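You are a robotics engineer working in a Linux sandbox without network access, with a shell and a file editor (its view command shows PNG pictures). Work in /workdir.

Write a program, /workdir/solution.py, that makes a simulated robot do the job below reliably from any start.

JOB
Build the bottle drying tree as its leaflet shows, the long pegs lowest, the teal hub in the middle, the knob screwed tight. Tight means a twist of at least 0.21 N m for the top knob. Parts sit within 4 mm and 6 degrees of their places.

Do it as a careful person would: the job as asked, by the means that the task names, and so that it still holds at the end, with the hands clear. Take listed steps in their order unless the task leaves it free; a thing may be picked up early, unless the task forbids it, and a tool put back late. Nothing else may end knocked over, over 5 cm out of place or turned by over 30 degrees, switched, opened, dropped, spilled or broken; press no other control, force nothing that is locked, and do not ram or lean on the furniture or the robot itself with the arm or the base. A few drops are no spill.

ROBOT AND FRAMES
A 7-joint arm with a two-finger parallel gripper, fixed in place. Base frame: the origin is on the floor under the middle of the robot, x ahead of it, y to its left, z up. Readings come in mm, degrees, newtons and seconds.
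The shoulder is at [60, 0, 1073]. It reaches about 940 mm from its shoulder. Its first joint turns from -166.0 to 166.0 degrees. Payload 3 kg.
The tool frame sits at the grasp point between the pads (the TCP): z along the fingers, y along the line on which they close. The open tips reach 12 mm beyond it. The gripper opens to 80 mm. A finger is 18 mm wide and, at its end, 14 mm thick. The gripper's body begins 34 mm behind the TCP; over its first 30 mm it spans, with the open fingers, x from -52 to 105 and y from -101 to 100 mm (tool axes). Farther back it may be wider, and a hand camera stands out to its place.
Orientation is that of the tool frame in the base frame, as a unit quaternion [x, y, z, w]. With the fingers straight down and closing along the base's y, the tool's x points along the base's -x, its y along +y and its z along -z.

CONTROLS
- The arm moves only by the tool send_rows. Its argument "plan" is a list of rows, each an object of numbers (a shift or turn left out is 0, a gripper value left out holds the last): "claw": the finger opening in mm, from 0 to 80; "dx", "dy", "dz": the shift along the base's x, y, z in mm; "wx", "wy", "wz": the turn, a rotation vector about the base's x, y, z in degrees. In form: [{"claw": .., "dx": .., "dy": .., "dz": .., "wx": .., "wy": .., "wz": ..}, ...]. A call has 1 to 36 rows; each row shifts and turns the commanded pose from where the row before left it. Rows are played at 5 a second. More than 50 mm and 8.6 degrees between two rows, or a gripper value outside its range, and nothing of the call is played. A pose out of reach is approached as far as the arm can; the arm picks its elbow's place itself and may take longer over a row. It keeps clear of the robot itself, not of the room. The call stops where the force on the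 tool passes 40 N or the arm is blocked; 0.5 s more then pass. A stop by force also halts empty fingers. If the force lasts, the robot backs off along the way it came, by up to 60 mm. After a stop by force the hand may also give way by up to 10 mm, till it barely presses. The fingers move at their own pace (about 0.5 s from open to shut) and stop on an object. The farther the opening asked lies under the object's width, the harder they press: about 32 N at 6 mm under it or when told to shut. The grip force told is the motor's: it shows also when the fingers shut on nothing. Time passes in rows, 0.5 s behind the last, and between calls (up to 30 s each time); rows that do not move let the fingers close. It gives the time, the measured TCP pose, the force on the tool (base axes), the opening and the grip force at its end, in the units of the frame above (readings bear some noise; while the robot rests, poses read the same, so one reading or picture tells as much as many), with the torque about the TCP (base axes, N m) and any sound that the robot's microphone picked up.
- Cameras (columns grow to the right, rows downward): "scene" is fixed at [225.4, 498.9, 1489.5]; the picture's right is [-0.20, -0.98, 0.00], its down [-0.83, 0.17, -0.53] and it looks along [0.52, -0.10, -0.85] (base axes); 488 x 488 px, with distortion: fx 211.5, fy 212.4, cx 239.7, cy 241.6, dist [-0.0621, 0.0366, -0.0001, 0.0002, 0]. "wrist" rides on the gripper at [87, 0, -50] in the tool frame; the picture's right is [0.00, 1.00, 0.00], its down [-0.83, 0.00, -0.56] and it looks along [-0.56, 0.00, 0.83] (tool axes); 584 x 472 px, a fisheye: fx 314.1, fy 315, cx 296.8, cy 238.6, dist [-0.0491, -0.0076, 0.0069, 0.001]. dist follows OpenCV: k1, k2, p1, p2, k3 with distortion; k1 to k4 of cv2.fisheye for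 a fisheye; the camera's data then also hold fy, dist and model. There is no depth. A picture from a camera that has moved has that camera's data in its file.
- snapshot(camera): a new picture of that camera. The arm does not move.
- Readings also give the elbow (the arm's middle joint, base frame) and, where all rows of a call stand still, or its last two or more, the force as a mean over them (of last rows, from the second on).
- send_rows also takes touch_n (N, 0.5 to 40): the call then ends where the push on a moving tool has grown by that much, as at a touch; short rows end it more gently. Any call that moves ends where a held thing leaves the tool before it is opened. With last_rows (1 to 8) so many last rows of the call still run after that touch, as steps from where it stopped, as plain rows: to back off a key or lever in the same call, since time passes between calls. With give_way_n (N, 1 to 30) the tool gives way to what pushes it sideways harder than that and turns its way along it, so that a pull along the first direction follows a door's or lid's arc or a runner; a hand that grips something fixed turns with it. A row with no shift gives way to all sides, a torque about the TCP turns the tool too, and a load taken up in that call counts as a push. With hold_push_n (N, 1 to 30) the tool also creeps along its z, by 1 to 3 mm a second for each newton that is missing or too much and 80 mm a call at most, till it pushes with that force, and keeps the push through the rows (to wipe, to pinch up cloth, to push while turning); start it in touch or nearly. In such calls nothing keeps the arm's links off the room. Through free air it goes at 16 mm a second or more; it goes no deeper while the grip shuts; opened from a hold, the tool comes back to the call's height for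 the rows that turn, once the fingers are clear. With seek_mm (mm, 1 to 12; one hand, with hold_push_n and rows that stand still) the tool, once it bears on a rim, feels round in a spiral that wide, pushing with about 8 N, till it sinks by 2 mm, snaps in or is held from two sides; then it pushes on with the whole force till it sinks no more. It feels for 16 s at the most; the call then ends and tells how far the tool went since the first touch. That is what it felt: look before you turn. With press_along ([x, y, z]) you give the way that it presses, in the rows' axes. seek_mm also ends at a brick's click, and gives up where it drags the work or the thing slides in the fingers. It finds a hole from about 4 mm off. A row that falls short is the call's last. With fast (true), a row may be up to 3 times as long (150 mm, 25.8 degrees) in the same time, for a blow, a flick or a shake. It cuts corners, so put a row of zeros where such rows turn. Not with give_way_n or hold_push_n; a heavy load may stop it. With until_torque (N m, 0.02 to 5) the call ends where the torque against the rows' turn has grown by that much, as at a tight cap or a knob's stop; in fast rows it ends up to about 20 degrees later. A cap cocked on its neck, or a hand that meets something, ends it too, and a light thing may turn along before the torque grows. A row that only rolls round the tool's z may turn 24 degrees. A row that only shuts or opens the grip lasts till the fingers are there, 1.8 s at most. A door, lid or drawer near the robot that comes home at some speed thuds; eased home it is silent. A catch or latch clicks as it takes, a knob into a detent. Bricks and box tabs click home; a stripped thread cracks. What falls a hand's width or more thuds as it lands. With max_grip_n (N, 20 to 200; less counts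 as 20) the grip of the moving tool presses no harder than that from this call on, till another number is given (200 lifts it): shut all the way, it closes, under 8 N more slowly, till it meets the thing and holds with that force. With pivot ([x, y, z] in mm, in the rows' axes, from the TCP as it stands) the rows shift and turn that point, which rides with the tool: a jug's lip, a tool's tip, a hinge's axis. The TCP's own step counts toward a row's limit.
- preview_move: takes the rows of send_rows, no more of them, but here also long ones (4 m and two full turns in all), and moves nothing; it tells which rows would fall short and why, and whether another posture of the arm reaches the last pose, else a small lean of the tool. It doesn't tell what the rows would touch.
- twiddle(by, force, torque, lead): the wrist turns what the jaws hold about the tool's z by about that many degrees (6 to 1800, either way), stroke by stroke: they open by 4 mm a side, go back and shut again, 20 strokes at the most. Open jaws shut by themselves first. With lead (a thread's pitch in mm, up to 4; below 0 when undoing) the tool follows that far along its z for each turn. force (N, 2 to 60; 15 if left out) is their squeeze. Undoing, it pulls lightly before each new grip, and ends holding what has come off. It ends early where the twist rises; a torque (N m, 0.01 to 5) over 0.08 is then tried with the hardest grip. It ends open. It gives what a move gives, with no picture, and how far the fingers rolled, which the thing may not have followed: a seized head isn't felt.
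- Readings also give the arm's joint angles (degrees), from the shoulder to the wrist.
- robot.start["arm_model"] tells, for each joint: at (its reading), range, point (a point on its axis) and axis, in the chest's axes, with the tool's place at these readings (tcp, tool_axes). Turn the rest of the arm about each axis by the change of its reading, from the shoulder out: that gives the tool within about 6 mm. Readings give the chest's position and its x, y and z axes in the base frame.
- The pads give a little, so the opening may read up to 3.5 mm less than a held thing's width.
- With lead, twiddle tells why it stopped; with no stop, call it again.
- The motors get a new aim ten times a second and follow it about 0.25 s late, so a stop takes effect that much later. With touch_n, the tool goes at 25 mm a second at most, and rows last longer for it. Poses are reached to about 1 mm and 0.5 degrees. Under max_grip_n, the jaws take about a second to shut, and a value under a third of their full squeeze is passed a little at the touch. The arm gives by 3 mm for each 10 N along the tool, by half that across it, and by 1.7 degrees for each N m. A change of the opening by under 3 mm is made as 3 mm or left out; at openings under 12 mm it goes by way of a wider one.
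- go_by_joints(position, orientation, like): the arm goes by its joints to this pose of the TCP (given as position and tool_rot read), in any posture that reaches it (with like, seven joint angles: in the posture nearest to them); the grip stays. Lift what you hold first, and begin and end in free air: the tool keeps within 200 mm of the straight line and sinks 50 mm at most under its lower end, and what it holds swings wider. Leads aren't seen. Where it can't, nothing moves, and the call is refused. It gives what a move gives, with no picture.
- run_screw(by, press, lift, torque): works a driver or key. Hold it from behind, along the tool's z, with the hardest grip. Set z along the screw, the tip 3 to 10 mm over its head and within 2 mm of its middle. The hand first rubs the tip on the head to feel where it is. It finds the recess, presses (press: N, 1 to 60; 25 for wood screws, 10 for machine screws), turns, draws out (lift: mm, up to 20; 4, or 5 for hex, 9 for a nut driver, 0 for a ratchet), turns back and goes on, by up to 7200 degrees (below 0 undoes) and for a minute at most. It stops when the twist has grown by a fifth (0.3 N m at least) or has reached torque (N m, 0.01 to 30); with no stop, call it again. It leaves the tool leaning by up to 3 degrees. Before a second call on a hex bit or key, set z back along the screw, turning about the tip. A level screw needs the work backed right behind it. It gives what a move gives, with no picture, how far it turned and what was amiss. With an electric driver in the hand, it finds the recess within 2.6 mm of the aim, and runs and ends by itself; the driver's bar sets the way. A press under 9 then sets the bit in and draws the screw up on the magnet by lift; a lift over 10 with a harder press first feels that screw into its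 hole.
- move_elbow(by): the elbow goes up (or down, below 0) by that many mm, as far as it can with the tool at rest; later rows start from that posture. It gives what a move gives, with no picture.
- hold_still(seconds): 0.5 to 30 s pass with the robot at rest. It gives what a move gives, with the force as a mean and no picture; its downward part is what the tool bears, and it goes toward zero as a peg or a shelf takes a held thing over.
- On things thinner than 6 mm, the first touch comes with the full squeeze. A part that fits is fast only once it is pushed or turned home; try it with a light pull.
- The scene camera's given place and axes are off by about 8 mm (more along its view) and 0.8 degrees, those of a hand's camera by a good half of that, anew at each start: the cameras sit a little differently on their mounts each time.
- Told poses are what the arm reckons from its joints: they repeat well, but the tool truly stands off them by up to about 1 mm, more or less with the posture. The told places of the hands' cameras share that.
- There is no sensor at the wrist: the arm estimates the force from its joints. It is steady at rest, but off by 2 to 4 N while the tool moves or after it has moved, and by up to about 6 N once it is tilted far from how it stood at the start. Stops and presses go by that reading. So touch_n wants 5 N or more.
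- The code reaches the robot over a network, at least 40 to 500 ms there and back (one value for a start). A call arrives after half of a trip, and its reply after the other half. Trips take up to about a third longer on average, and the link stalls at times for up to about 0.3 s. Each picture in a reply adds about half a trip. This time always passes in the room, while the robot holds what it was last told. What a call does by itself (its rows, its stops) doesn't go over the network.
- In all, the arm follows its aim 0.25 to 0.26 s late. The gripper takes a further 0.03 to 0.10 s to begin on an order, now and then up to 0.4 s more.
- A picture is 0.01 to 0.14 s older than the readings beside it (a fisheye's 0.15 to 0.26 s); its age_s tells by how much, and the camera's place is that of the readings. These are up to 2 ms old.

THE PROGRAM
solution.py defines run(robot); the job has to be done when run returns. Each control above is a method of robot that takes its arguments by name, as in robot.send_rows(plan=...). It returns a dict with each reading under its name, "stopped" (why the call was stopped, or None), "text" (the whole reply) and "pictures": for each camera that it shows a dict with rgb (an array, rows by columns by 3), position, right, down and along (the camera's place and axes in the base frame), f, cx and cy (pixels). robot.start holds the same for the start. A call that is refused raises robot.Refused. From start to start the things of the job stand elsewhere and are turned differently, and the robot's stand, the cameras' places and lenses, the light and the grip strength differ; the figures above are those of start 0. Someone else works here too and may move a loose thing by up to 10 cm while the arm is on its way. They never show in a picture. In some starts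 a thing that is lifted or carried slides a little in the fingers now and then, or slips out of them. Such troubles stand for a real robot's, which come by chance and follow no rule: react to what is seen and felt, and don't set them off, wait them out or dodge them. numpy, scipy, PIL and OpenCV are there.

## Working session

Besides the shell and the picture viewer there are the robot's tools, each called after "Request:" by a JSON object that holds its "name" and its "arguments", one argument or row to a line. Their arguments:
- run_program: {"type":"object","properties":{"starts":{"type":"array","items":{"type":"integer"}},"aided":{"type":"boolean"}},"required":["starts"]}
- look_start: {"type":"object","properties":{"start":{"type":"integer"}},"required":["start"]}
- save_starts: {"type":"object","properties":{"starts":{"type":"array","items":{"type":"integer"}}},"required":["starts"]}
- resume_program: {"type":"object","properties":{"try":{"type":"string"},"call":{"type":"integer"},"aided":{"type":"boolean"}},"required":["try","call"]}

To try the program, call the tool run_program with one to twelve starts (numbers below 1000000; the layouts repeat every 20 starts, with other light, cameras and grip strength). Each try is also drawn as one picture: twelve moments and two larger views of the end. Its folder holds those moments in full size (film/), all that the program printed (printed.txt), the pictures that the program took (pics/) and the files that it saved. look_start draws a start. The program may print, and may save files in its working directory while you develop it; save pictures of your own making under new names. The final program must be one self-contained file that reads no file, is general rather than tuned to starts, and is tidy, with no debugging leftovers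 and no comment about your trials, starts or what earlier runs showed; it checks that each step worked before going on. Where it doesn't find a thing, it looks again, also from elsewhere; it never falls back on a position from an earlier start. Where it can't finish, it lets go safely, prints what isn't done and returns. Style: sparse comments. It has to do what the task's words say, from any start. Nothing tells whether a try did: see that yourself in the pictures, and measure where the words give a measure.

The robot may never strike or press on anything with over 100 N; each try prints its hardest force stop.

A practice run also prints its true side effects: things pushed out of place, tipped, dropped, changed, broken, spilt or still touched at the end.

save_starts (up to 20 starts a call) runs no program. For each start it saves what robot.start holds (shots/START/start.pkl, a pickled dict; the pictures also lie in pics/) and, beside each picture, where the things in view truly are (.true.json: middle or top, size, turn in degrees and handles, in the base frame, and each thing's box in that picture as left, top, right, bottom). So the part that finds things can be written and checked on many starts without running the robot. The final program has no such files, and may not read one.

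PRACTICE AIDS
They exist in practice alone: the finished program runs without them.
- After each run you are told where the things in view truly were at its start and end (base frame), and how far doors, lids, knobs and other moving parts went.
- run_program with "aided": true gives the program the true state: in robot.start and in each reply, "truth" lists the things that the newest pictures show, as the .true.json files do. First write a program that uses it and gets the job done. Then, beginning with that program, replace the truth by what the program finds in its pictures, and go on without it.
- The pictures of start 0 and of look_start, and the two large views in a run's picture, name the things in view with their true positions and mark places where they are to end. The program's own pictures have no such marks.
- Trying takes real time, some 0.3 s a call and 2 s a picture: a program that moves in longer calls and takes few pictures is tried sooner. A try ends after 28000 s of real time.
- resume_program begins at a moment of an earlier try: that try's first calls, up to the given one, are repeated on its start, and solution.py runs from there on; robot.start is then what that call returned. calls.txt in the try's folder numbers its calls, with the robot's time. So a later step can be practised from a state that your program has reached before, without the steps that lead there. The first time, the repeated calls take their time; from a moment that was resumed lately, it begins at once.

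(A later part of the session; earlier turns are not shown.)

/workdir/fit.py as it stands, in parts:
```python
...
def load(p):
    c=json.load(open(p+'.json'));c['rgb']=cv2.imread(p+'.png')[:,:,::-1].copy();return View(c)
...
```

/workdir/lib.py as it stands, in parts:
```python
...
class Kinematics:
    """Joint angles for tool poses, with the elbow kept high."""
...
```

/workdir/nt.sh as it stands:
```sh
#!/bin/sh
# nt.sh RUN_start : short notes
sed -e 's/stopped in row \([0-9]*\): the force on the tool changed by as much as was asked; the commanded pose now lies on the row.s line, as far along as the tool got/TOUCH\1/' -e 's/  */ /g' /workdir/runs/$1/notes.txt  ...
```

Request:
{"name": "run_program", "arguments": {
  "starts": [84,85,86,87,88,89,90,91,92,93,94,95],
  "aided": true
}}

```text
start 84: the program ran to its end; ended at 787 s after 269 calls; force stops 0; side effects: none; picture: runs/020_start84/film.png
truly, at the start (base frame, mm): long peg middle [222.0, 605.0, 824.0], turned -45.0 degrees; long peg middle [254.0, 573.0, 824.0], turned -45.0 degrees; long peg middle [254.0, 636.0, 824.0], turned -45.0 degrees; long peg middle [286.0, 605.0, 824.0], turned -45.0 degrees; peg hub middle [382.0, 573.0, 788.0], turned -45.0 degrees; short peg middle [583.0, 173.0, 807.0], turned -45.0 degrees; short peg middle [615.0, 142.0, 807.0], turned -45.0 degrees; short peg middle [615.0, 205.0, 807.0], turned -45.0 degrees; short peg middle [647.0, 173.0, 807.0], turned -45.0 degrees; peg hub middle [577.0, 84.0, 788.0], turned -133.0 degrees; short peg middle [647.0, 237.0, 807.0], turned -45.0 degrees; short peg middle [679.0, 205.0, 807.0], turned -45.0 degrees; short peg middle [679.0, 269.0, 807.0], turned -45.0 degrees; short peg middle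 [711.0, 237.0, 807.0], turned -45.0 degrees; peg hub middle [279.0, 456.0, 788.0], turned -45.0 degrees; top knob middle [648.0, 362.0, 773.0], turned 63.0 degrees
truly, at the end (base frame, mm): long peg middle [447.0, 480.0, 845.0], turned -32.0 degrees; long peg middle [446.0, 391.0, 845.0], turned -55.0 degrees; long peg middle [536.0, 390.0, 845.0], turned -108.0 degrees; long peg middle [537.0, 479.0, 845.0], turned -150.0 degrees; peg hub middle [491.0, 436.0, 914.0], turned -45.0 degrees; short peg middle [454.0, 398.0, 935.0], turned -54.0 degrees; short peg middle [528.0, 398.0, 935.0], turned -50.0 degrees; short peg middle [529.0, 473.0, 935.0], turned 59.0 degrees; short peg middle [454.0, 473.0, 935.0], turned 17.0 degrees; peg hub middle [491.0, 435.0, 862.0], turned -45.0 degrees; short peg middle [544.0, 436.0, 883.0], turned 54.0 degrees; short peg middle [491.0, 383.0, 883.0], turned -104.0 degrees; short peg middle [439.0, 435.0, 883.0], turned -14.0 degrees; short peg middle [491.0, 488.0, 883.0], turned 138.0 degrees; peg hub middle [491.0, 435.0, 810.0], turned -46.0 degrees; top knob middle [491.0, 435.0, 951.0], turned 69.0 degrees
The drying tree is built and its knob is tight.

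start 85: the program ran to its end; ended at 1027 s after 375 calls; force stops 0; side effects: none; picture: runs/020_start85/film.png
truly, at the start (base frame, mm): long peg middle [81.0, 675.0, 824.0], turned -45.0 degrees; long peg middle [113.0, 643.0, 824.0], turned -45.0 degrees; long peg middle [113.0, 707.0, 824.0], turned -45.0 degrees; long peg middle [145.0, 675.0, 824.0], turned -45.0 degrees; peg hub middle [240.0, 643.0, 788.0], turned -45.0 degrees; short peg middle [442.0, 244.0, 807.0], turned -45.0 degrees; short peg middle [474.0, 212.0, 807.0], turned -45.0 degrees; short peg middle [474.0, 276.0, 807.0], turned -45.0 degrees; short peg middle [506.0, 244.0, 807.0], turned -45.0 degrees; peg hub middle [279.0, 345.0, 788.0], turned -130.0 degrees; short peg middle [506.0, 308.0, 807.0], turned -45.0 degrees; short peg middle [537.0, 276.0, 807.0], turned -45.0 degrees; short peg middle [537.0, 339.0, 807.0], turned -45.0 degrees; short peg middle [569.0, 308.0, 807.0], turned -45.0 degrees; peg hub middle [138.0, 527.0, 788.0], turned -45.0 degrees; top knob middle [470.0, 400.0, 773.0], turned -45.0 degrees
truly, at the end (base frame, mm): long peg middle [305.0, 461.0, 845.0], turned 30.0 degrees; long peg middle [394.0, 461.0, 845.0], turned -141.0 degrees; long peg middle [306.0, 551.0, 845.0], turned -40.0 degrees; peg hub middle [350.0, 506.0, 914.0], turned -45.0 degrees; short peg middle [313.0, 468.0, 935.0], turned -54.0 degrees; short peg middle [387.0, 468.0, 935.0], turned -59.0 degrees; short peg middle [388.0, 543.0, 935.0], turned 59.0 degrees; short peg middle [313.0, 543.0, 935.0], turned 17.0 degrees; peg hub middle [350.0, 506.0, 862.0], turned -136.0 degrees; short peg middle [297.0, 507.0, 883.0], turned 39.0 degrees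; short peg middle [403.0, 504.0, 883.0], turned -83.0 degrees; short peg middle [351.0, 558.0, 883.0], turned 103.0 degrees; short peg middle [349.0, 453.0, 883.0], turned -51.0 degrees; peg hub middle [350.0, 506.0, 810.0], turned -45.0 degrees; top knob middle [350.0, 506.0, 951.0], turned -53.0 degrees; drip dish middle [350.0, 506.0, 857.0], turned -45.0 degrees
The drying tree is built and its knob is tight.

start 86: the program ran to its end; ended at 853 s after 290 calls; force stops 0; side effects: none; picture: runs/020_start86/film.png
truly, at the start (base frame, mm): long peg middle [187.0, 781.0, 824.0], turned -45.0 degrees; long peg middle [219.0, 750.0, 824.0], turned -45.0 degrees; long peg middle [219.0, 813.0, 824.0], turned -45.0 degrees; long peg middle [251.0, 781.0, 824.0], turned -45.0 degrees; peg hub middle [346.0, 750.0, 788.0], turned -45.0 degrees; short peg middle [548.0, 350.0, 807.0], turned -45.0 degrees; short peg middle [580.0, 318.0, 807.0], turned -45.0 degrees; short peg middle [580.0, 382.0, 807.0], turned -45.0 degrees; short peg middle [612.0, 350.0, 807.0], turned -45.0 degrees; peg hub middle [483.0, 291.0, 788.0], turned -133.0 degrees; short peg middle [611.0, 414.0, 807.0], turned -45.0 degrees; short peg middle [643.0, 382.0, 807.0], turned -45.0 degrees; short peg middle [643.0, 446.0, 807.0], turned -45.0 degrees; short peg middle [675.0, 414.0, 807.0], turned -45.0 degrees; peg hub middle [244.0, 633.0, 788.0], turned -45.0 degrees; top knob middle [606.0, 547.0, 773.0], turned 48.0 degrees
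truly, at the end (base frame, mm): long peg middle [410.0, 567.0, 845.0], turned -149.0 degrees; long peg middle [500.0, 657.0, 845.0], turned -81.0 degrees; long peg middle [500.0, 567.0, 845.0], turned -144.0 degrees; long peg middle [411.0, 657.0, 845.0], turned -59.0 degrees; peg hub middle [456.0, 612.0, 914.0], turned -45.0 degrees; short peg middle [493.0, 575.0, 935.0], turned 17.0 degrees; short peg middle [459.0, 665.0, 883.0], turned -79.0 degrees; short peg middle [419.0, 650.0, 935.0], turned 77.0 degrees; short peg middle [508.0, 609.0, 883.0], turned -65.0 degrees; peg hub middle [456.0, 612.0, 862.0], turned 42.0 degrees; short peg middle [418.0, 575.0, 935.0], turned -53.0 degrees; short peg middle [493.0, 649.0, 935.0], turned -95.0 degrees; short peg middle [453.0, 559.0, 883.0], turned -88.0 degrees; short peg middle [403.0, 615.0, 883.0], turned 52.0 degrees; peg hub middle [455.0, 612.0, 810.0], turned -45.0 degrees; top knob middle [456.0, 612.0, 951.0], turned 49.0 degrees
The drying tree is built and its knob is tight.

start 87: the program ran to its end; ended at 888 s after 295 calls; force stops 0; side effects: none; picture: runs/020_start87/film.png
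truly, at the start (base frame, mm): long peg middle [81.0, 605.0, 824.0], turned -45.0 degrees; long peg middle [113.0, 573.0, 824.0], turned -45.0 degrees; long peg middle [113.0, 636.0, 824.0], turned -45.0 degrees; long peg middle [145.0, 605.0, 824.0], turned -45.0 degrees; peg hub middle [261.0, 585.0, 788.0], turned 58.0 degrees; short peg middle [442.0, 173.0, 807.0], turned -45.0 degrees; short peg middle [474.0, 141.0, 807.0], turned -45.0 degrees; short peg middle [474.0, 205.0, 807.0], turned -45.0 degrees; short peg middle [506.0, 173.0, 807.0], turned -45.0 degrees; peg hub middle [287.0, 231.0, 788.0], turned 54.0 degrees; short peg middle [506.0, 237.0, 807.0], turned -45.0 degrees; short peg middle [537.0, 205.0, 807.0], turned -45.0 degrees; short peg middle [537.0, 269.0, 807.0], turned -45.0 degrees; short peg middle [569.0, 237.0, 807.0], turned -45.0 degrees; peg hub middle [138.0, 456.0, 788.0], turned -45.0 degrees; top knob middle [470.0, 329.0, 773.0], turned -45.0 degrees
truly, at the end (base frame, mm): long peg middle [304.0, 391.0, 845.0], turned -123.0 degrees; long peg middle [396.0, 477.0, 845.0], turned -47.0 degrees; long peg middle [393.0, 388.0, 845.0], turned -128.0 degrees; long peg middle [307.0, 481.0, 845.0], turned -33.0 degrees; peg hub middle [350.0, 435.0, 914.0], turned -44.0 degrees; short peg middle [388.0, 398.0, 935.0], turned -58.0 degrees; short peg middle [312.0, 471.0, 935.0], turned -4.0 degrees; short peg middle [314.0, 397.0, 935.0], turned -45.0 degrees; short peg middle [387.0, 473.0, 935.0], turned 108.0 degrees; peg hub middle [350.0, 434.0, 862.0], turned 45.0 degrees; short peg middle [298.0, 434.0, 883.0], turned -91.0 degrees; short peg middle [403.0, 435.0, 883.0], turned -40.0 degrees; short peg middle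 [351.0, 382.0, 883.0], turned -95.0 degrees; short peg middle [350.0, 487.0, 883.0], turned 33.0 degrees; peg hub middle [350.0, 434.0, 810.0], turned -47.0 degrees; top knob middle [350.0, 434.0, 951.0], turned -117.0 degrees
The drying tree is built and its knob is tight.

start 88: the program ran to its end; ended at 1377 s after 551 calls; force stops 0; side effects: none; picture: runs/020_start88/film.png
truly, at the start (base frame, mm): long peg middle [258.0, 640.0, 824.0], turned -45.0 degrees; long peg middle [290.0, 608.0, 824.0], turned -45.0 degrees; long peg middle [290.0, 672.0, 824.0], turned -45.0 degrees; long peg middle [321.0, 640.0, 824.0], turned -45.0 degrees; peg hub middle [444.0, 624.0, 788.0], turned -59.0 degrees; short peg middle [619.0, 209.0, 807.0], turned -45.0 degrees; short peg middle [650.0, 177.0, 807.0], turned -45.0 degrees; short peg middle [650.0, 241.0, 807.0], turned -45.0 degrees; short peg middle [682.0, 209.0, 807.0], turned -45.0 degrees; peg hub middle [618.0, 341.0, 788.0], turned -86.0 degrees; short peg middle [682.0, 273.0, 807.0], turned -45.0 degrees; short peg middle [714.0, 241.0, 807.0], turned -45.0 degrees; short peg middle [714.0, 304.0, 807.0], turned -45.0 degrees; short peg middle [746.0, 273.0, 807.0], turned -45.0 degrees; peg hub middle [314.0, 492.0, 788.0], turned -45.0 degrees; top knob middle [676.0, 398.0, 773.0], turned 126.0 degrees
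truly, at the end (base frame, mm): long peg middle [523.0, 417.0, 845.0], turned -101.0 degrees; long peg middle [485.0, 498.0, 845.0], turned -98.0 degrees; long peg middle [404.0, 460.0, 845.0], turned -138.0 degrees; long peg middle [442.0, 379.0, 845.0], turned -172.0 degrees; peg hub middle [463.0, 439.0, 914.0], turned 163.0 degrees; short peg middle [413.0, 454.0, 935.0], turned -135.0 degrees; short peg middle [511.0, 461.0, 883.0], turned -141.0 degrees; short peg middle [514.0, 423.0, 935.0], turned -3.0 degrees; short peg middle [447.0, 389.0, 935.0], turned -121.0 degrees; peg hub middle [463.0, 439.0, 862.0], turned 160.0 degrees; short peg middle [441.0, 486.0, 883.0], turned -76.0 degrees; short peg middle [479.0, 489.0, 935.0], turned -67.0 degrees; short peg middle [486.0, 391.0, 883.0], turned -3.0 degrees; short peg middle [416.0, 416.0, 883.0], turned -141.0 degrees; peg hub middle [463.0, 439.0, 810.0], turned -110.0 degrees; top knob middle [463.0, 439.0, 951.0], turned 75.0 degrees
Stopped: there is no way to take a short peg to its place. Not done: 1 of the short pegs of tier 2, 1 of the short pegs of tier 3.

start 89: the program ran to its end; ended at 876 s after 313 calls; force stops 0; side effects: none; picture: runs/020_start89/film.png
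truly, at the start (base frame, mm): long peg middle [152.0, 605.0, 824.0], turned -45.0 degrees; long peg middle [184.0, 573.0, 824.0], turned -45.0 degrees; long peg middle [184.0, 636.0, 824.0], turned -45.0 degrees; long peg middle [215.0, 605.0, 824.0], turned -45.0 degrees; peg hub middle [311.0, 573.0, 788.0], turned -45.0 degrees; short peg middle [513.0, 173.0, 807.0], turned -45.0 degrees; short peg middle [544.0, 142.0, 807.0], turned -45.0 degrees; short peg middle [544.0, 205.0, 807.0], turned -45.0 degrees; short peg middle [576.0, 173.0, 807.0], turned -45.0 degrees; peg hub middle [459.0, 236.0, 788.0], turned -115.0 degrees; short peg middle [576.0, 237.0, 807.0], turned -45.0 degrees; short peg middle [608.0, 205.0, 807.0], turned -45.0 degrees; short peg middle [608.0, 269.0, 807.0], turned -45.0 degrees; short peg middle [640.0, 237.0, 807.0], turned -45.0 degrees; peg hub middle [208.0, 456.0, 788.0], turned -45.0 degrees; top knob middle [541.0, 329.0, 773.0], turned -45.0 degrees
truly, at the end (base frame, mm): long peg middle [377.0, 390.0, 845.0], turned -132.0 degrees; long peg middle [376.0, 480.0, 845.0], turned -29.0 degrees; long peg middle [466.0, 481.0, 845.0], turned -17.0 degrees; long peg middle [466.0, 391.0, 845.0], turned -126.0 degrees; peg hub middle [420.0, 435.0, 914.0], turned -43.0 degrees; short peg middle [459.0, 399.0, 935.0], turned -47.0 degrees; short peg middle [382.0, 472.0, 935.0], turned -29.0 degrees; short peg middle [384.0, 397.0, 935.0], turned -52.0 degrees; short peg middle [456.0, 474.0, 935.0], turned 138.0 degrees; peg hub middle [420.0, 435.0, 862.0], turned -134.0 degrees; short peg middle [368.0, 435.0, 883.0], turned 1.0 degrees; short peg middle [473.0, 436.0, 883.0], turned 63.0 degrees; short peg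 middle [421.0, 383.0, 883.0], turned -91.0 degrees; short peg middle [420.0, 488.0, 883.0], turned 38.0 degrees; peg hub middle [421.0, 435.0, 810.0], turned -45.0 degrees; top knob middle [421.0, 435.0, 951.0], turned -57.0 degrees
The drying tree is built and its knob is tight.

start 90: the program ran to its end; ended at 851 s after 285 calls; force stops 0; side effects: none; picture: runs/020_start90/film.png
truly, at the start (base frame, mm): long peg middle [293.0, 605.0, 824.0], turned -45.0 degrees; long peg middle [325.0, 573.0, 824.0], turned -45.0 degrees; long peg middle [325.0, 637.0, 824.0], turned -45.0 degrees; long peg middle [357.0, 605.0, 824.0], turned -45.0 degrees; peg hub middle [452.0, 573.0, 788.0], turned -45.0 degrees; short peg middle [654.0, 174.0, 807.0], turned -45.0 degrees; short peg middle [686.0, 142.0, 807.0], turned -45.0 degrees; short peg middle [686.0, 205.0, 807.0], turned -45.0 degrees; short peg middle [718.0, 174.0, 807.0], turned -45.0 degrees; peg hub middle [463.0, 271.0, 788.0], turned -12.0 degrees; short peg middle [718.0, 237.0, 807.0], turned -45.0 degrees; short peg middle [749.0, 205.0, 807.0], turned -45.0 degrees; short peg middle [749.0, 269.0, 807.0], turned -45.0 degrees; short peg middle [781.0, 237.0, 807.0], turned -45.0 degrees; peg hub middle [350.0, 456.0, 788.0], turned -45.0 degrees; top knob middle [713.0, 345.0, 773.0], turned 10.0 degrees
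truly, at the end (base frame, mm): long peg middle [607.0, 480.0, 845.0], turned -36.0 degrees; long peg middle [518.0, 480.0, 845.0], turned -31.0 degrees; long peg middle [517.0, 390.0, 845.0], turned 163.0 degrees; long peg middle [607.0, 390.0, 845.0], turned -126.0 degrees; peg hub middle [562.0, 436.0, 914.0], turned -45.0 degrees; short peg middle [510.0, 436.0, 883.0], turned 52.0 degrees; short peg middle [615.0, 435.0, 883.0], turned -86.0 degrees; short peg middle [600.0, 473.0, 935.0], turned -73.0 degrees; short peg middle [562.0, 383.0, 883.0], turned -1.0 degrees; peg hub middle [562.0, 436.0, 862.0], turned -45.0 degrees; short peg middle [525.0, 398.0, 935.0], turned -73.0 degrees; short peg middle [599.0, 398.0, 935.0], turned -54.0 degrees; short peg middle [562.0, 488.0, 883.0], turned 89.0 degrees; short peg middle [525.0, 473.0, 935.0], turned 17.0 degrees; peg hub middle [562.0, 435.0, 810.0], turned -45.0 degrees; top knob middle [562.0, 435.0, 951.0], turned 7.0 degrees
The drying tree is built and its knob is tight.

start 91: the program ran to its end; ended at 797 s after 267 calls; force stops 0; side effects: none; picture: runs/020_start91/film.png
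truly, at the start (base frame, mm): long peg middle [329.0, 640.0, 824.0], turned -45.0 degrees; long peg middle [360.0, 608.0, 824.0], turned -45.0 degrees; long peg middle [360.0, 672.0, 824.0], turned -45.0 degrees; long peg middle [392.0, 640.0, 824.0], turned -45.0 degrees; peg hub middle [488.0, 608.0, 788.0], turned -45.0 degrees; short peg middle [689.0, 209.0, 807.0], turned -45.0 degrees; short peg middle [721.0, 177.0, 807.0], turned -45.0 degrees; short peg middle [721.0, 241.0, 807.0], turned -45.0 degrees; short peg middle [753.0, 209.0, 807.0], turned -45.0 degrees; peg hub middle [684.0, 302.0, 788.0], turned -51.0 degrees; short peg middle [753.0, 273.0, 807.0], turned -45.0 degrees; short peg middle [785.0, 241.0, 807.0], turned -45.0 degrees; short peg middle [785.0, 304.0, 807.0], turned -45.0 degrees; short peg middle [817.0, 273.0, 807.0], turned -45.0 degrees; peg hub middle [353.0, 446.0, 788.0], turned 99.0 degrees; top knob middle [741.0, 401.0, 773.0], turned 27.0 degrees
truly, at the end (base frame, mm): long peg middle [553.0, 515.0, 845.0], turned -45.0 degrees; long peg middle [553.0, 426.0, 845.0], turned -137.0 degrees; long peg middle [643.0, 426.0, 845.0], turned -131.0 degrees; peg hub middle [597.0, 471.0, 914.0], turned -45.0 degrees; short peg middle [650.0, 473.0, 883.0], turned -92.0 degrees; short peg middle [595.0, 523.0, 883.0], turned -74.0 degrees; short peg middle [599.0, 418.0, 883.0], turned -102.0 degrees; short peg middle [545.0, 469.0, 883.0], turned 94.0 degrees; peg hub middle [597.0, 471.0, 862.0], turned -43.0 degrees; short peg middle [560.0, 433.0, 935.0], turned 59.0 degrees; short peg middle [634.0, 508.0, 935.0], turned -73.0 degrees; short peg middle [560.0, 508.0, 935.0], turned -4.0 degrees; short peg middle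 [634.0, 434.0, 935.0], turned -46.0 degrees; peg hub middle [598.0, 471.0, 810.0], turned 45.0 degrees; top knob middle [597.0, 471.0, 951.0], turned 118.0 degrees; drip dish middle [597.0, 471.0, 857.0], turned -45.0 degrees
The drying tree is built and its knob is tight.

start 92: the program ran to its end; ended at 839 s after 280 calls; force stops 0; side effects: none; picture: runs/020_start92/film.png
truly, at the start (base frame, mm): long peg middle [223.0, 675.0, 824.0], turned -45.0 degrees; long peg middle [255.0, 643.0, 824.0], turned -45.0 degrees; long peg middle [255.0, 707.0, 824.0], turned -45.0 degrees; long peg middle [286.0, 675.0, 824.0], turned -45.0 degrees; peg hub middle [382.0, 643.0, 788.0], turned -45.0 degrees; short peg middle [583.0, 244.0, 807.0], turned -45.0 degrees; short peg middle [615.0, 212.0, 807.0], turned -45.0 degrees; short peg middle [615.0, 276.0, 807.0], turned -45.0 degrees; short peg middle [647.0, 244.0, 807.0], turned -45.0 degrees; peg hub middle [444.0, 274.0, 788.0], turned -33.0 degrees; short peg middle [647.0, 308.0, 807.0], turned -45.0 degrees; short peg middle [679.0, 276.0, 807.0], turned -45.0 degrees; short peg middle [679.0, 339.0, 807.0], turned -45.0 degrees; short peg middle [711.0, 308.0, 807.0], turned -45.0 degrees; peg hub middle [253.0, 474.0, 788.0], turned -154.0 degrees; top knob middle [632.0, 437.0, 773.0], turned -42.0 degrees
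truly, at the end (base frame, mm): long peg middle [536.0, 551.0, 845.0], turned -36.0 degrees; long peg middle [446.0, 461.0, 845.0], turned -95.0 degrees; long peg middle [536.0, 461.0, 845.0], turned -126.0 degrees; long peg middle [446.0, 550.0, 845.0], turned -31.0 degrees; peg hub middle [491.0, 506.0, 914.0], turned -45.0 degrees; short peg middle [454.0, 469.0, 935.0], turned -54.0 degrees; short peg middle [528.0, 469.0, 935.0], turned -49.0 degrees; short peg middle [529.0, 543.0, 935.0], turned 59.0 degrees; short peg middle [454.0, 543.0, 935.0], turned 36.0 degrees; peg hub middle [491.0, 506.0, 862.0], turned 42.0 degrees; short peg middle [439.0, 509.0, 883.0], turned 37.0 degrees; short peg middle [488.0, 453.0, 883.0], turned -95.0 degrees; short peg middle [494.0, 558.0, 883.0], turned 83.0 degrees; short peg middle [544.0, 502.0, 883.0], turned 163.0 degrees; peg hub middle [491.0, 506.0, 810.0], turned -135.0 degrees; top knob middle [491.0, 506.0, 951.0], turned -53.0 degrees
The drying tree is built and its knob is tight.

start 93: the program ran to its end; ended at 659 s after 256 calls; force stops 0; side effects: none; picture: runs/020_start93/film.png
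truly, at the start (base frame, mm): long peg middle [152.0, 675.0, 824.0], turned -45.0 degrees; long peg middle [184.0, 643.0, 824.0], turned -45.0 degrees; long peg middle [184.0, 707.0, 824.0], turned -45.0 degrees; long peg middle [216.0, 675.0, 824.0], turned -45.0 degrees; peg hub middle [311.0, 643.0, 788.0], turned -45.0 degrees; short peg middle [513.0, 244.0, 807.0], turned -45.0 degrees; short peg middle [544.0, 212.0, 807.0], turned -45.0 degrees; short peg middle [544.0, 276.0, 807.0], turned -45.0 degrees; short peg middle [576.0, 244.0, 807.0], turned -45.0 degrees; peg hub middle [451.0, 209.0, 788.0], turned -150.0 degrees; short peg middle [576.0, 308.0, 807.0], turned -45.0 degrees; short peg middle [608.0, 276.0, 807.0], turned -45.0 degrees; short peg middle [608.0, 339.0, 807.0], turned -45.0 degrees; short peg middle [640.0, 308.0, 807.0], turned -45.0 degrees; peg hub middle [209.0, 527.0, 788.0], turned -45.0 degrees; top knob middle [532.0, 435.0, 773.0], turned -119.0 degrees
truly, at the end (base frame, mm): long peg middle [466.0, 550.0, 845.0], turned -36.0 degrees; long peg middle [376.0, 461.0, 845.0], turned -95.0 degrees; long peg middle [466.0, 461.0, 845.0], turned -123.0 degrees; long peg middle [377.0, 550.0, 845.0], turned -45.0 degrees; peg hub middle [421.0, 506.0, 914.0], turned -46.0 degrees; short peg middle [383.0, 469.0, 935.0], turned -55.0 degrees; short peg middle [385.0, 544.0, 935.0], turned 16.0 degrees; short peg middle [368.0, 506.0, 883.0], turned 16.0 degrees; short peg middle [459.0, 542.0, 935.0], turned 84.0 degrees; peg hub middle [421.0, 506.0, 862.0], turned -136.0 degrees; short peg middle [473.0, 505.0, 883.0], turned 51.0 degrees; short peg middle [504.0, 453.0, 768.0], turned 154.0 degrees; short peg middle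 [420.0, 453.0, 883.0], turned -95.0 degrees; short peg middle [422.0, 558.0, 883.0], turned 129.0 degrees; peg hub middle [421.0, 506.0, 810.0], turned -45.0 degrees; top knob middle [223.0, 565.0, 773.0], turned -28.0 degrees
Stopped: there is no way to take a short peg to its place. Not done: 1 of the short pegs of tier 3, screwing the knob tight.

start 94: the program ran to its end; ended at 884 s after 275 calls; force stops 0; side effects: none; picture: runs/020_start94/film.png
truly, at the start (base frame, mm): long peg middle [152.0, 605.0, 824.0], turned -45.0 degrees; long peg middle [184.0, 573.0, 824.0], turned -45.0 degrees; long peg middle [184.0, 636.0, 824.0], turned -45.0 degrees; long peg middle [216.0, 605.0, 824.0], turned -45.0 degrees; peg hub middle [311.0, 573.0, 788.0], turned -45.0 degrees; short peg middle [513.0, 173.0, 807.0], turned -45.0 degrees; short peg middle [544.0, 141.0, 807.0], turned -45.0 degrees; short peg middle [544.0, 205.0, 807.0], turned -45.0 degrees; short peg middle [576.0, 173.0, 807.0], turned -45.0 degrees; peg hub middle [352.0, 246.0, 788.0], turned 5.0 degrees; short peg middle [576.0, 237.0, 807.0], turned -45.0 degrees; short peg middle [608.0, 205.0, 807.0], turned -45.0 degrees; short peg middle [608.0, 269.0, 807.0], turned -45.0 degrees; short peg middle [640.0, 237.0, 807.0], turned -45.0 degrees; peg hub middle [209.0, 456.0, 788.0], turned -45.0 degrees; top knob middle [587.0, 382.0, 773.0], turned 6.0 degrees
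truly, at the end (base frame, mm): long peg middle [376.0, 390.0, 845.0], turned -135.0 degrees; long peg middle [376.0, 479.0, 845.0], turned -26.0 degrees; long peg middle [466.0, 480.0, 845.0], turned -17.0 degrees; long peg middle [465.0, 390.0, 845.0], turned -126.0 degrees; peg hub middle [420.0, 435.0, 914.0], turned -45.0 degrees; short peg middle [458.0, 398.0, 935.0], turned -30.0 degrees; short peg middle [383.0, 472.0, 935.0], turned 37.0 degrees; short peg middle [383.0, 398.0, 935.0], turned -53.0 degrees; short peg middle [457.0, 473.0, 935.0], turned 127.0 degrees; peg hub middle [420.0, 435.0, 862.0], turned 44.0 degrees; short peg middle [368.0, 436.0, 883.0], turned 1.0 degrees; short peg middle [473.0, 435.0, 883.0], turned 62.0 degrees; short peg middle [419.0, 383.0, 883.0], turned -90.0 degrees; short peg middle [421.0, 488.0, 883.0], turned 130.0 degrees; peg hub middle [421.0, 435.0, 810.0], turned -45.0 degrees; top knob middle [421.0, 435.0, 951.0], turned -133.0 degrees
The drying tree is built and its knob is tight.

start 95: the program ran to its end; ended at 649 s after 265 calls; force stops 0; side effects: none; picture: runs/020_start95/film.png
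truly, at the start (base frame, mm): long peg middle [223.0, 746.0, 824.0], turned -45.0 degrees; long peg middle [255.0, 714.0, 824.0], turned -45.0 degrees; long peg middle [255.0, 778.0, 824.0], turned -45.0 degrees; long peg middle [286.0, 746.0, 824.0], turned -45.0 degrees; peg hub middle [382.0, 714.0, 788.0], turned -45.0 degrees; short peg middle [583.0, 315.0, 807.0], turned -45.0 degrees; short peg middle [615.0, 283.0, 807.0], turned -45.0 degrees; short peg middle [615.0, 346.0, 807.0], turned -45.0 degrees; short peg middle [647.0, 315.0, 807.0], turned -45.0 degrees; peg hub middle [479.0, 320.0, 788.0], turned -91.0 degrees; short peg middle [647.0, 378.0, 807.0], turned -45.0 degrees; short peg middle [679.0, 346.0, 807.0], turned -45.0 degrees; short peg middle [679.0, 410.0, 807.0], turned -45.0 degrees; short peg middle [711.0, 378.0, 807.0], turned -45.0 degrees; peg hub middle [251.0, 538.0, 788.0], turned 81.0 degrees; top knob middle [652.0, 499.0, 773.0], turned -71.0 degrees
truly, at the end (base frame, mm): long peg middle [449.0, 526.0, 845.0], turned -146.0 degrees; long peg middle [534.0, 620.0, 845.0], turned -88.0 degrees; long peg middle [445.0, 615.0, 845.0], turned -48.0 degrees; long peg middle [539.0, 531.0, 845.0], turned -96.0 degrees; peg hub middle [492.0, 573.0, 914.0], turned -39.0 degrees; short peg middle [533.0, 540.0, 935.0], turned 23.0 degrees; short peg middle [489.0, 626.0, 883.0], turned -73.0 degrees; short peg middle [451.0, 606.0, 935.0], turned 79.0 degrees; short peg middle [544.0, 576.0, 883.0], turned -59.0 degrees; peg hub middle [492.0, 573.0, 862.0], turned -132.0 degrees; short peg middle [458.0, 532.0, 935.0], turned -44.0 degrees; short peg middle [525.0, 614.0, 935.0], turned -115.0 degrees; short peg middle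 [495.0, 520.0, 883.0], turned -101.0 degrees; short peg middle [439.0, 570.0, 883.0], turned 54.0 degrees; peg hub middle [492.0, 573.0, 810.0], turned 48.0 degrees; top knob middle [652.0, 499.0, 773.0], turned -71.0 degrees
Stopped: the fingers missed the knob. Not done: screwing the knob tight.
```

```bash
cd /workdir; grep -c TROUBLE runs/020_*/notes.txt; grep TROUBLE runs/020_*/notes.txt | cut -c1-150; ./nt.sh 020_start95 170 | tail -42
```

```text
runs/020_start84/notes.txt:0
runs/020_start85/notes.txt:2
runs/020_start86/notes.txt:0
runs/020_start87/notes.txt:0
runs/020_start88/notes.txt:4
runs/020_start89/notes.txt:2
runs/020_start90/notes.txt:0
runs/020_start91/notes.txt:0
runs/020_start92/notes.txt:0
runs/020_start93/notes.txt:4
runs/020_start94/notes.txt:0
runs/020_start95/notes.txt:3
runs/020_start85/notes.txt: 216  139 v18 TROUBLE Trouble('the long peg slipped out of the fingers')
runs/020_start85/notes.txt: 516  280 v45 TROUBLE Trouble('the long peg would not go in')
runs/020_start88/notes.txt: 487  268 v38 TROUBLE Trouble('the teal hub was no longer where it had been')
runs/020_start88/notes.txt:2417 1340 v200 TROUBLE Trouble('there is no way to take a short peg to its place')
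runs/020_start88/notes.txt:2433 1340 v200 TROUBLE Trouble('there is no way to take a short peg to its place')
runs/020_start88/notes.txt:2448 1340 v200 TROUBLE Trouble('there is no way to take a short peg to its place')
runs/020_start89/notes.txt: 163   98 v14 TROUBLE Trouble('the fingers missed the knob')
runs/020_start89/notes.txt: 211  127 v20 TROUBLE Trouble('the fingers missed the knob')
runs/020_start93/notes.txt: 810  405 v54 TROUBLE Trouble('the short peg slipped out of the fingers')
runs/020_start93/notes.txt:1329  638 v83 TROUBLE Trouble('there is no way to take a short peg to its place')
runs/020_start93/notes.txt:1334  638 v83 TROUBLE Trouble('there is no way to take a short peg to its place')
runs/020_start93/notes.txt:1340  638 v83 TROUBLE Trouble('there is no way to take a short peg to its place')
runs/020_start95/notes.txt:1218  587 v70 TROUBLE Trouble('the fingers missed the knob')
runs/020_start95/notes.txt:1281  614 v76 TROUBLE Trouble('the fingers missed the knob')
runs/020_start95/notes.txt:1340  642 v82 TROUBLE Trouble('the fingers missed the knob')
1013 493 v60 hand short [-0.1 -0.2 -0.1] [ 0.1 0.1 -0.1] 0.62 11.80 true d[-0.3 0.5 0.4] yaw -1
1014 493 v60 drift [-0.1 -0.6 -0. ]
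1038 496 v60 ! TOUCH h=-0.1 [-1.1 -1.5 -1.5] [447.4 533.9 951. ] 11.80 q3 -12
1038 501 v60 in at -0.4
1047 504 v61 refit short 1 [-0.7 0.6 -0.7] 0.6 s0.75 c1.00 true d[-0.3 -0.3 -0.1] yaw -2
1047 504 v61 refit white 1 [-0.2 0.2 -0.6] 0.0 -0.6 s0.71 c0.89 true d[-0.7 0.2 0.3] yaw -0
1051 504 v61 take short [615.4 346.3 762.2] tilt 0 pitch -20
1060 512 v62 refit short 1 [-0.2 0. 0. ] 0.0 s0.79 c1.00 true d[-0.2 -0.4 -0.2] yaw -0
1075 519 v63 hand short [0.4 0.1 0.5] [ 0.1 -0.3 0.4] 0.68 12.00 true d[-0.6 0.6 0.4] yaw -0
1075 519 v63 put Seat [-17.8 18.2 137.3]
1089 526 v64 hand short [ 0.1 -0.1 -0.1] [ 0.1 0.1 -0.1] 0.67 11.80 true d[-0.7 -0. -0.9] yaw 24
1089 526 v64 drift [ 0.1 0.5 -0. ]
1110 535 v64 in at -0.8
1122 538 v65 refit short 1 [ 0.1 0.6 -0. ] 0.5 s0.76 c0.95 true d[-0.4 -0.5 -0.8] yaw 25
1122 538 v65 refit white 1 [ 0.5 0.2 -0.5] 0.1 -0.3 s0.73 c1.00 true d[-0.4 -0.8 0.2] yaw -0
1125 538 v65 take short [583.5 314.6 762.1] tilt 0 pitch -20
1137 549 v66 refit short 1 [ 0.2 -0. -0. ] 0.0 s0.79 c0.98 true d[-0.7 0.4 -0.1] yaw -0
1152 556 v67 hand short [0.3 0.2 0.1] [0.1 0.5 0. ] 0.68 12.00 true d[-0. 0.3 -0. ] yaw -0
1152 556 v67 put Seat [ 17.9 -18.1 137.3]
1160 560 v68 hand short [-0.2 -0.1 0. ] [-0. 0.1 0.1] 0.66 11.80 true d[-0.6 -0.7 -0.5] yaw -26
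1160 560 v68 drift [ 0.4 -0.1 -0. ]
1183 568 v68 in at -1.1
1192 572 v69 refit short 1 [ 0.8 -0.2 -0.2] 0.5 s0.58 c1.00 true d[-0.3 -0.3 -0.7] yaw -28
1192 572 v69 refit white 1 [ 0.3 0. -0.7] 0.1 -0.0 s0.80 c0.97 true d[-1.1 0.3 0.4] yaw -0
1192 572 v69 take knob [652.8 499.3 762.3] tilt 0 pitch 0
1203 581 v70 refit knob 1 [-1.6 -0.2 0.1] 0.0 s0.65 c1.00 true d[ 0.7 -0.1 -0.3] yaw -26
1209 581 v70 ! stopped in row 10: the arm was blocked (forearm on something outside); the commanded pose is now the measured one [-0.1 0.4 1.4] [657.3 504.4 811.3] 51.90 
1218 587 v70 TROUBLE Trouble('the fingers missed the knob')
1218 587 v70 search
1249 605 v75 refit knob 1 [-0.6 0.3 0. ] 0.0 s0.81 c1.00 true d[-0.2 -0.5 -0.4] yaw -26
1249 605 v75 searched {}
1249 605 v75 take knob [652.2 499.5 762.4] tilt 0 pitch 0
1257 609 v76 refit knob 1 [-0.7 -0.3 -0. ] 0.0 s0.63 c1.00 true d[ 0.5 -0.2 -0.4] yaw -26
1267 609 v76 ! stopped in row 9: the arm was blocked (forearm on something outside); the commanded pose is now the measured one [ 0.4 -0.6 -2.1] [656.8 503.5 811.3] 51.90
1281 614 v76 TROUBLE Trouble('the fingers missed the knob')
1281 614 v76 search
1312 632 v81 refit knob 1 [-0.5 -0.6 0. ] 0.0 s0.81 c1.00 true d[-0.4 0.2 -0.2] yaw -26
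1312 632 v81 searched {}
1312 632 v81 take knob [652.4 498.8 762.2] tilt 0 pitch 0
1319 636 v82 refit knob 1 [-0.9 0.1 0.1] 0.0 s0.66 c1.00 true d[ 0.5 0. -0.3] yaw -26
1326 636 v82 ! stopped in row 9: the arm was blocked (forearm on something outside); the commanded pose is now the measured one [-2.2 1. 0.8] [657.1 504.1 811.1] 51.90 q3
1340 642 v82 TROUBLE Trouble('the fingers missed the knob')
```

```bash
cd /workdir; ls runs/020_start95/film; grep -n "blocked" runs/020_*/notes.txt | cut -c1-230; ./nt.sh 020_start95 170 | head -20
```

```text
00_0s.png
01_29s.png
02_60s.png
03_96s.png
04_134s.png
05_174s.png
06_213s.png
07_271s.png
08_340s.png
09_423s.png
10_548s.png
11_649s.png
runs/020_start89/notes.txt:14: 159   91 v14    ! stopped in row 12: the arm was blocked (forearm on something outside); the commanded pose is now the measured one   [-0.8  0.6  0. ] [544.3 336.3 792.8] 51.60  q3 -15
runs/020_start89/notes.txt:21: 206  122 v20    ! stopped in row 11: the arm was blocked (forearm on something outside); the commanded pose is now the measured one   [-0.7 -0.9 -0.1] [544.7 336.  794.1] 51.60  q3 -16
runs/020_start95/notes.txt:145:1209  581 v70    ! stopped in row 10: the arm was blocked (forearm on something outside); the commanded pose is now the measured one   [-0.1  0.4  1.4] [657.3 504.4 811.3] 51.90  q3 -1
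runs/020_start95/notes.txt:152:1267  609 v76    ! stopped in row 9: the arm was blocked (forearm on something outside); the commanded pose is now the measured one   [ 0.4 -0.6 -2.1] [656.8 503.5 811.3] 51.90  q3 -3
runs/020_start95/notes.txt:159:1326  636 v82    ! stopped in row 9: the arm was blocked (forearm on something outside); the commanded pose is now the measured one   [-2.2  1.   0.8] [657.1 504.1 811.1] 51.90  q3 -5
 33 22 v5 calibrated [491.8 576.6 762.3] -44.98 0.73
 33 22 v5 search
 58 38 v9 searched {}
 58 38 v9 take white [251.1 538.4 761.5] tilt 0 pitch -57
 64 46 v10 refit white 1 [-0.5 -0.2 0.1] 0.1 s0.92 c0.99 true d[ 0.4 -0.2 0.4] yaw 36
 72 53 v11 hand white [ 0.2 0.6 -0.3] [ 0.2 0.6 -0.3] 0.89 35.70 true d[-0.2 -0.2 0.1] yaw 36
 72 53 v11 put Seat [ 0. 0. 22.]
 78 57 v12 hand white [ 0.1 -0.1 0.1] [-0. 0. -0.] 0.79 35.70 true d[ 0.2 -0.2 0.4] yaw -0
 78 57 v12 drift [-0.1 -0.5 -0. ]
 109 74 v12 in at 50.0
 114 77 v13 refit white 1 [-0.8 -0.2 -0.3] 0.1 -0.0 s0.84 c1.00 true d[-0. -0.4 0. ] yaw -0
 120 77 v13 take long [254.6 713.9 762.4] tilt 0 pitch 48
 134 92 v14 refit long 1 [ 0.7 -0. -0.6] 0.0 s0.62 c1.00 true d[-0.3 0.1 -0.3] yaw -0
 145 99 v15 hand long [-0. 0.3 0.4] [ 0.1 -0. 0.2] 0.70 11.80 true d[-0.8 0.7 -0.1] yaw -0
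 145 99 v15 put Seat [18. 18. 33.3]
 159 105 v16 hand long [-0.1 -0.2 0.2] [-0.1 0.1 0.2] 0.63 11.80 true d[-0.2 0.5 0.3] yaw -39
 159 105 v16 drift [-0.5 -0.7 -0. ]
 178 113 v16 in at -1.0
 190 116 v17 refit long 1 [-0.6 -0.3 -0.5] 0.3 s0.75 c1.00 true d[ 0.3 0.2 -0.1] yaw -40
 190 116 v17 refit white 1 [-0.7 -0.6 -0.8] 0.1 -0.2 s0.77 c1.00 true d[-0.1 -0. 0.5] yaw -0
```

View /workdir/runs/020_start95/film.png

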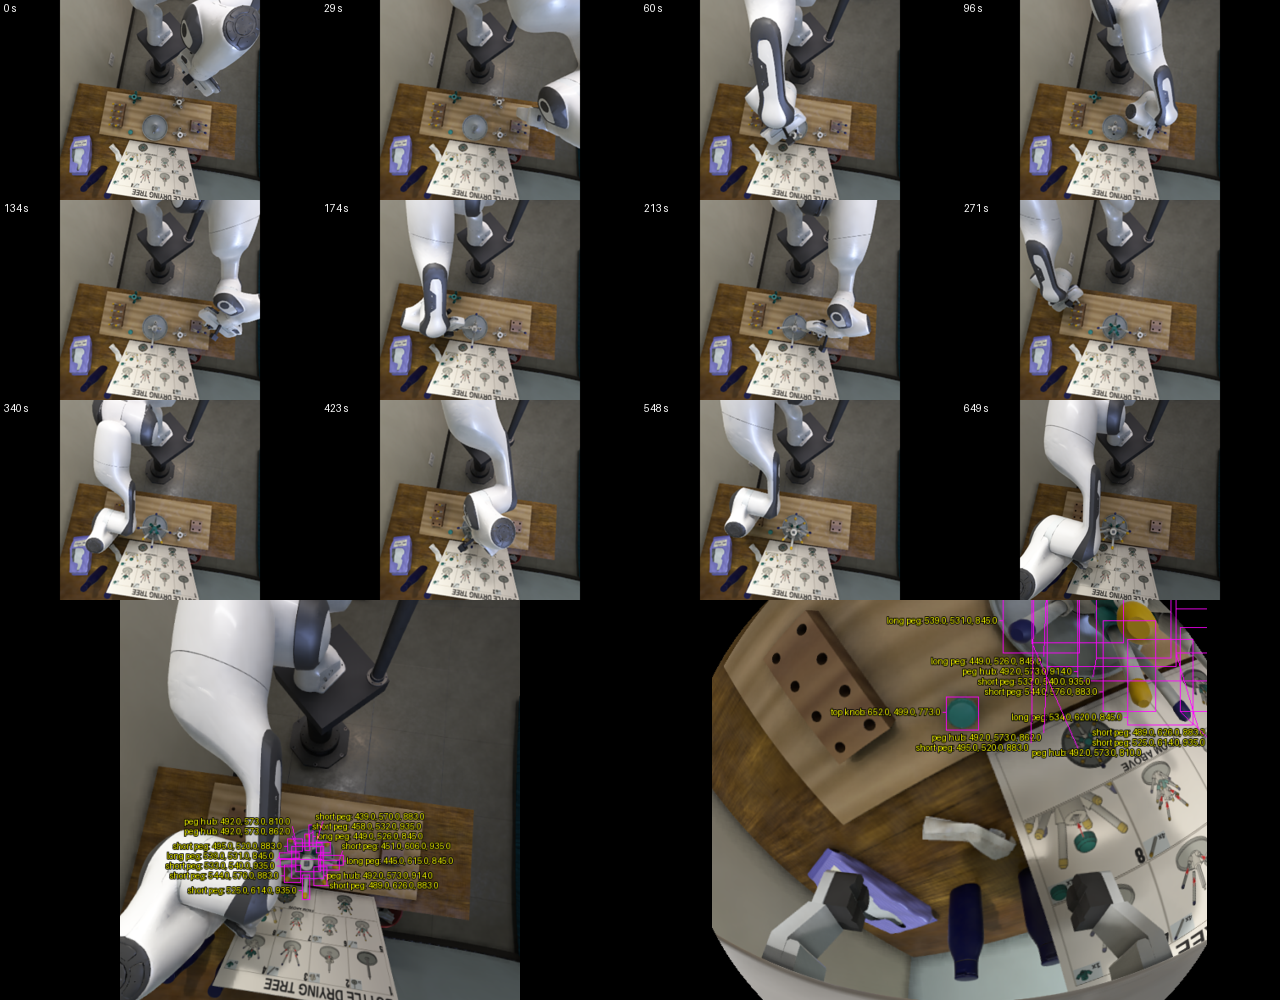

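```bash
cd /workdir; python3 - <<'E'
from dv import *
s=pickle.load(open('shots/0/start.pkl','rb'));K=Kinematics(s)
print(K.points,K.axes,K.zero,K.tool[:3,3],sep='\n')
E
./nt.sh 020_start88 150 | awk 'NR>62' | grep -v "true d\[ \?-\?[01]\.[0-9]* \?-\?[01]\.[0-9]* \?-\?[01]\.[0-9]*\]" | head -90
```

```text
[[  60.1     0.02 1073.  ]
 [  60.1     0.02 1073.  ]
 [ -34.97  -65.61 1367.1 ]
 [  27.51  -21.09 1397.3 ]
 [ 340.52  200.84 1313.6 ]
 [ 340.52  200.84 1313.6 ]
 [ 412.3   251.66 1206.5 ]]
[[ 0.    0.    1.  ]
 [-0.57  0.82  0.  ]
 [-0.3  -0.21  0.93]
 [-0.58  0.82 -0.01]
 [ 0.74  0.53 -0.41]
 [-0.58  0.82  0.  ]
 [-0.   -0.   -1.  ]]
[ 34.61 -21.45   0.82 135.88   0.37  65.63  35.23]
[ 412.2  251.5 1106.5]
 467 256 v35 take teal [356.7 500.5 762.2] tilt 0 pitch 0
 474 260 v36 refit teal 1 [-4.2 -6.3 0.1] 0.0 s0.10 c0.00 
 481 263 v37 refit teal 2 [-4.3 -6.4 0.1] 0.0 s0.06 c0.00 
 487 268 v38 refit teal 3 [-3.2 -1.6 0.1] 0.0 s0.04 c0.00 
 487 268 v38 TROUBLE Trouble('the teal hub was no longer where it had been')
 495 272 v39 refit teal 1 [ 0.3 0.4 -0.9] 0.1 -1.1 s0.06 c0.00 
 500 275 v40 refit teal 2 [ 0.8 0.5 -0.5] 0.1 -0.9 s0.04 c0.00 
 507 280 v41 refit teal 3 [0.5 0.4 0.2] 0.1 -0.3 s0.04 c0.00 
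 507 280 v41 search
 534 297 v46 searched {}
 535 297 v46 take teal [261.9 513.9 761.8] tilt 0 pitch -20
 553 307 v48 put Seat [ 0. 0. 74.]
 562 312 v49 drift [-0.1 1. -0. ]
 585 322 v49 in at 53.3
 601 325 v50 take short [713.1 303.8 762.4] tilt 0 pitch -20
 627 344 v52 put Seat [25.5 -0.3 85.3]
 635 349 v53 drift [ 0.5 0.1 -0. ]
 657 357 v53 in at -0.5
 667 360 v54 refit short 1 [ 1.6 -0.4 0.2] 0.5 s0.78 c0.94 true d[-0.8 -0.3 -1. ] yaw 17
 673 360 v54 take short [649.1 176.5 762.1] tilt 0 pitch 24
 697 379 v56 hand short [-0. -0.2 -0.1] [-0.2 0.2 -0. ] 0.58 12.00 true d[-0.2 0.3 -0. ] yaw 1
 697 379 v56 put Seat [ 0.8 25.5 85.3]
 709 386 v57 hand short [ 0.4 0.4 -0.2] [ 0.1 -0.1 -0.1] 0.69 12.00 true d[ 1.2 1. -0. ] yaw -28
 709 386 v57 drift [-0.3 -0.5 0. ]
 737 394 v57 in at -0.4
 753 397 v58 take short [744.8 271.9 762.3] tilt 0 pitch -10
 781 412 v60 put Seat [ -0.7 -25.5 85.3]
 792 417 v61 hand short [-0.1 0.2 0.1] [-0.2 -0.1 0.1] 0.63 11.80 true d[ 1.4 -0. -0. ] yaw -27
 792 417 v61 drift [-0.5 -0.4 -0. ]
 813 420 v61 ! TOUCH h=-0.6 [-0.5 -1.9 2.7] [523.8 408.8 897.9] 11.80 q3 28
 813 424 v61 in at -0.9
 824 427 v62 refit short 1 [ 0. -1.4 0.4] 0.1 s0.68 c0.98 true d[ 2.3 1.3 -1.2] yaw -28
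 828 427 v62 take short [681.1 271.7 762.4] tilt 0 pitch -10
 854 442 v64 put Seat [-25.5 0.2 85.3]
 862 447 v65 drift [ 1. -0.3 -0. ]
 882 451 v65 ! TOUCH h=-0.6 [-1.1 -1.9 1.9] [465.4 471.7 899.5] 12.00 q3 20
 882 455 v65 in at -0.0
 893 458 v66 take white [443.3 623.4 762.2] tilt 0 pitch -20
 916 470 v68 put Seat [ 0. 0. 126.]
 928 476 v69 drift [ 0.4 -0.1 -0. ]
 958 486 v69 in at 3.5
 982 489 v70 take short [649.4 240. 762.4] tilt 0 pitch -42
1006 507 v72 put Seat [ 18. 18. 137.3]
1018 513 v73 hand short [ 0.1 -0. -0.5] [ 0.1 -0.1 -0.5] 0.75 11.80 true d[-0.3 -0.7 0. ] yaw 20
1018 513 v73 drift [ 0.3 0.1 -0. ]
1043 517 v73 ! TOUCH h=0.2 [ 0.9 -0.6 1.8] [567.2 512.1 948.1] 11.80 q3 26
1043 522 v73 in at 0.0
1056 524 v74 take short [617.6 208.3 762.2] tilt 0 pitch -32
1083 542 v76 put Seat [-18. -18.1 137.3]
1093 546 v77 hand short [-0.3 -0.2 0. ] [-0.3 0. 0. ] 0.69 11.80 true d[0.4 1. 0. ] yaw -24
1093 546 v77 drift [ 0. -0.7 -0. ]
1113 550 v77 ! TOUCH h=-0.6 [-3. -2.5 1.2] [484.7 427.6 948.9] 11.80 q3 8
1113 554 v77 in at -0.9
1127 557 v78 take short [713.1 240. 762.2] tilt 0 pitch -10
1151 572 v80 hand short [-0.2 0.2 -0. ] [-0.5 0.2 -0.1] 0.65 11.80 true d[-0.1 0.4 0. ] yaw -0
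1151 572 v80 put Seat [-18.1 17.9 137.3]
1163 578 v81 drift [ 0.1 0.1 -0. ]
1183 586 v81 in at -1.0
1195 589 v82 take short [681.2 208.2 762.3] tilt 0 pitch -10
1214 604 v84 hand short [ 0.2 -0.1 -0.4] [ 0.2 0.1 -0.4] 0.68 12.00 true d[ 1.1 0.2 -1. ] yaw 1
1214 604 v84 put Seat [ 18.1 -17.9 137.3]
1219 607 v85 hand short [0. 0. 0.1] [0. 0. 0.1] 0.74 12.00 true d[ 1.7 0.5 -1. ] yaw 1
1220 607 v85 drift [-0. 0.3 -0. ]
1248 611 v85 ! TOUCH h=-0.1 [-0.8 0.6 1.9] [571.2 428.3 951.1] 12.00 q3 15
1248 615 v85 in at 0.1
1261 618 v86 take knob [552.4 300.3 762.2] tilt 0 pitch 0
1285 630 v88 put Seat [ 0. 0. 178.]
1294 635 v89 drift [ 0.2 -0.4 -0. ]
1311 637 v89 ! TOUCH h=7.6 [-3.3 -4.3 2.7] [526.5 469.3 962.3] 30.20 q3 22
1313 639 v90 hand knob [ 0.1 -0.1 -0.1] [ 0.1 -0.1 -0.1] 0.65 30.20 true d[ 0.6 2.1 -0.9] yaw 22
1313 639 v90 in at 7.7
1516 639 v90 ! None [-0.2 0.3 1.4] [526.7 473.8 959.5] 47.20 1050.00 q3 0
1517 706 v91 refit knob 1 [ 0.7 0.4 -0.6] 0.0 s0.15 c0.94 true d[-0.2 4.7 -0.5] yaw -33
1520 709 v92 refit knob 2 [ 0.6 0.8 -0.4] 0.0 s0.17 c0.96 true d[-0.1 4.3 -0.6] yaw -33
1525 714 v93 refit knob 3 [0.1 3. 1.2] 0.1 s0.51 c0.95 true d[ 0.5 2.1 -2.2] yaw -33
1685 721 v93 ! None [-2. -0.8 0.5] [526.7 473.6 958.5] 47.70 1050.00 q3 -0
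1687 787 v94 refit knob 1 [-0.1 -0.3 -1. ] 0.0 s0.16 c0.93 true d[ 0.6 2.3 -2.5] yaw -2
1691 790 v95 refit knob 2 [-1.2 1.5 -0.4] 0.1 s0.38 c0.95 true d[ 1.7 0.6 -3.1] yaw -2
1766 796 v95 ! the twist at the wrist rose to the torque asked for [-1.7 -0.8 -0.1] [526.6 473.7 957.8] 48.20 70.00 q3 28
1767 820 v96 refit knob 1 [-0.3 0. 0.2] 0.0 s0.16 c0.77 true d[ 2. 0.5 -3.2] yaw 22
1777 827 v97 refit knob 2 [-0.7 0.5 -0.2] 0.1 s0.45 c0.90 true d[ 2.4 0.1 -2.7] yaw 22
1817 832 v97 ! the twist at the wrist rose to the torque asked for [-2.4 -0.5 1.3] [525. 473.8 957.3] 48.70 2.00 q3 -3
1819 845 v98 refit knob 1 [ 0.3 -0.1 -2.4] 0.0 s0.77 c1.00 true d[ 2.1 0.2 -0.3] yaw 10
1851 850 v98 ! stopped in row 7: the torque grew by the amount asked; the commanded pose is now the measured one [-2.8 -0.1 3.3] [524.7 473.8 956. ] 2
1853 854 v98 tightened True
1856 856 v98 inspect
1866 866 v101 refit long 3 [-2. 0. 6.] 2.8 s0.01 c0.22 true d[ 0.5 5.1 -6.5] yaw -31
1871 870 v102 refit long 4 [-2.2 2.1 -2.1] 1.7 s0.18 c0.63 true d[0.7 3. 1.6] yaw -31
1877 875 v103 refit long 5 [-2.8 2.7 1.7] 0.9 s0.21 c0.72 true d[ 1.3 2.5 -2.2] yaw -31
1877 875 v103 refit long 3 [ 3.8 1.6 -0.1] 1.6 s0.40 c0.99 true d[-0.4 3.6 -0.4] yaw 3
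```

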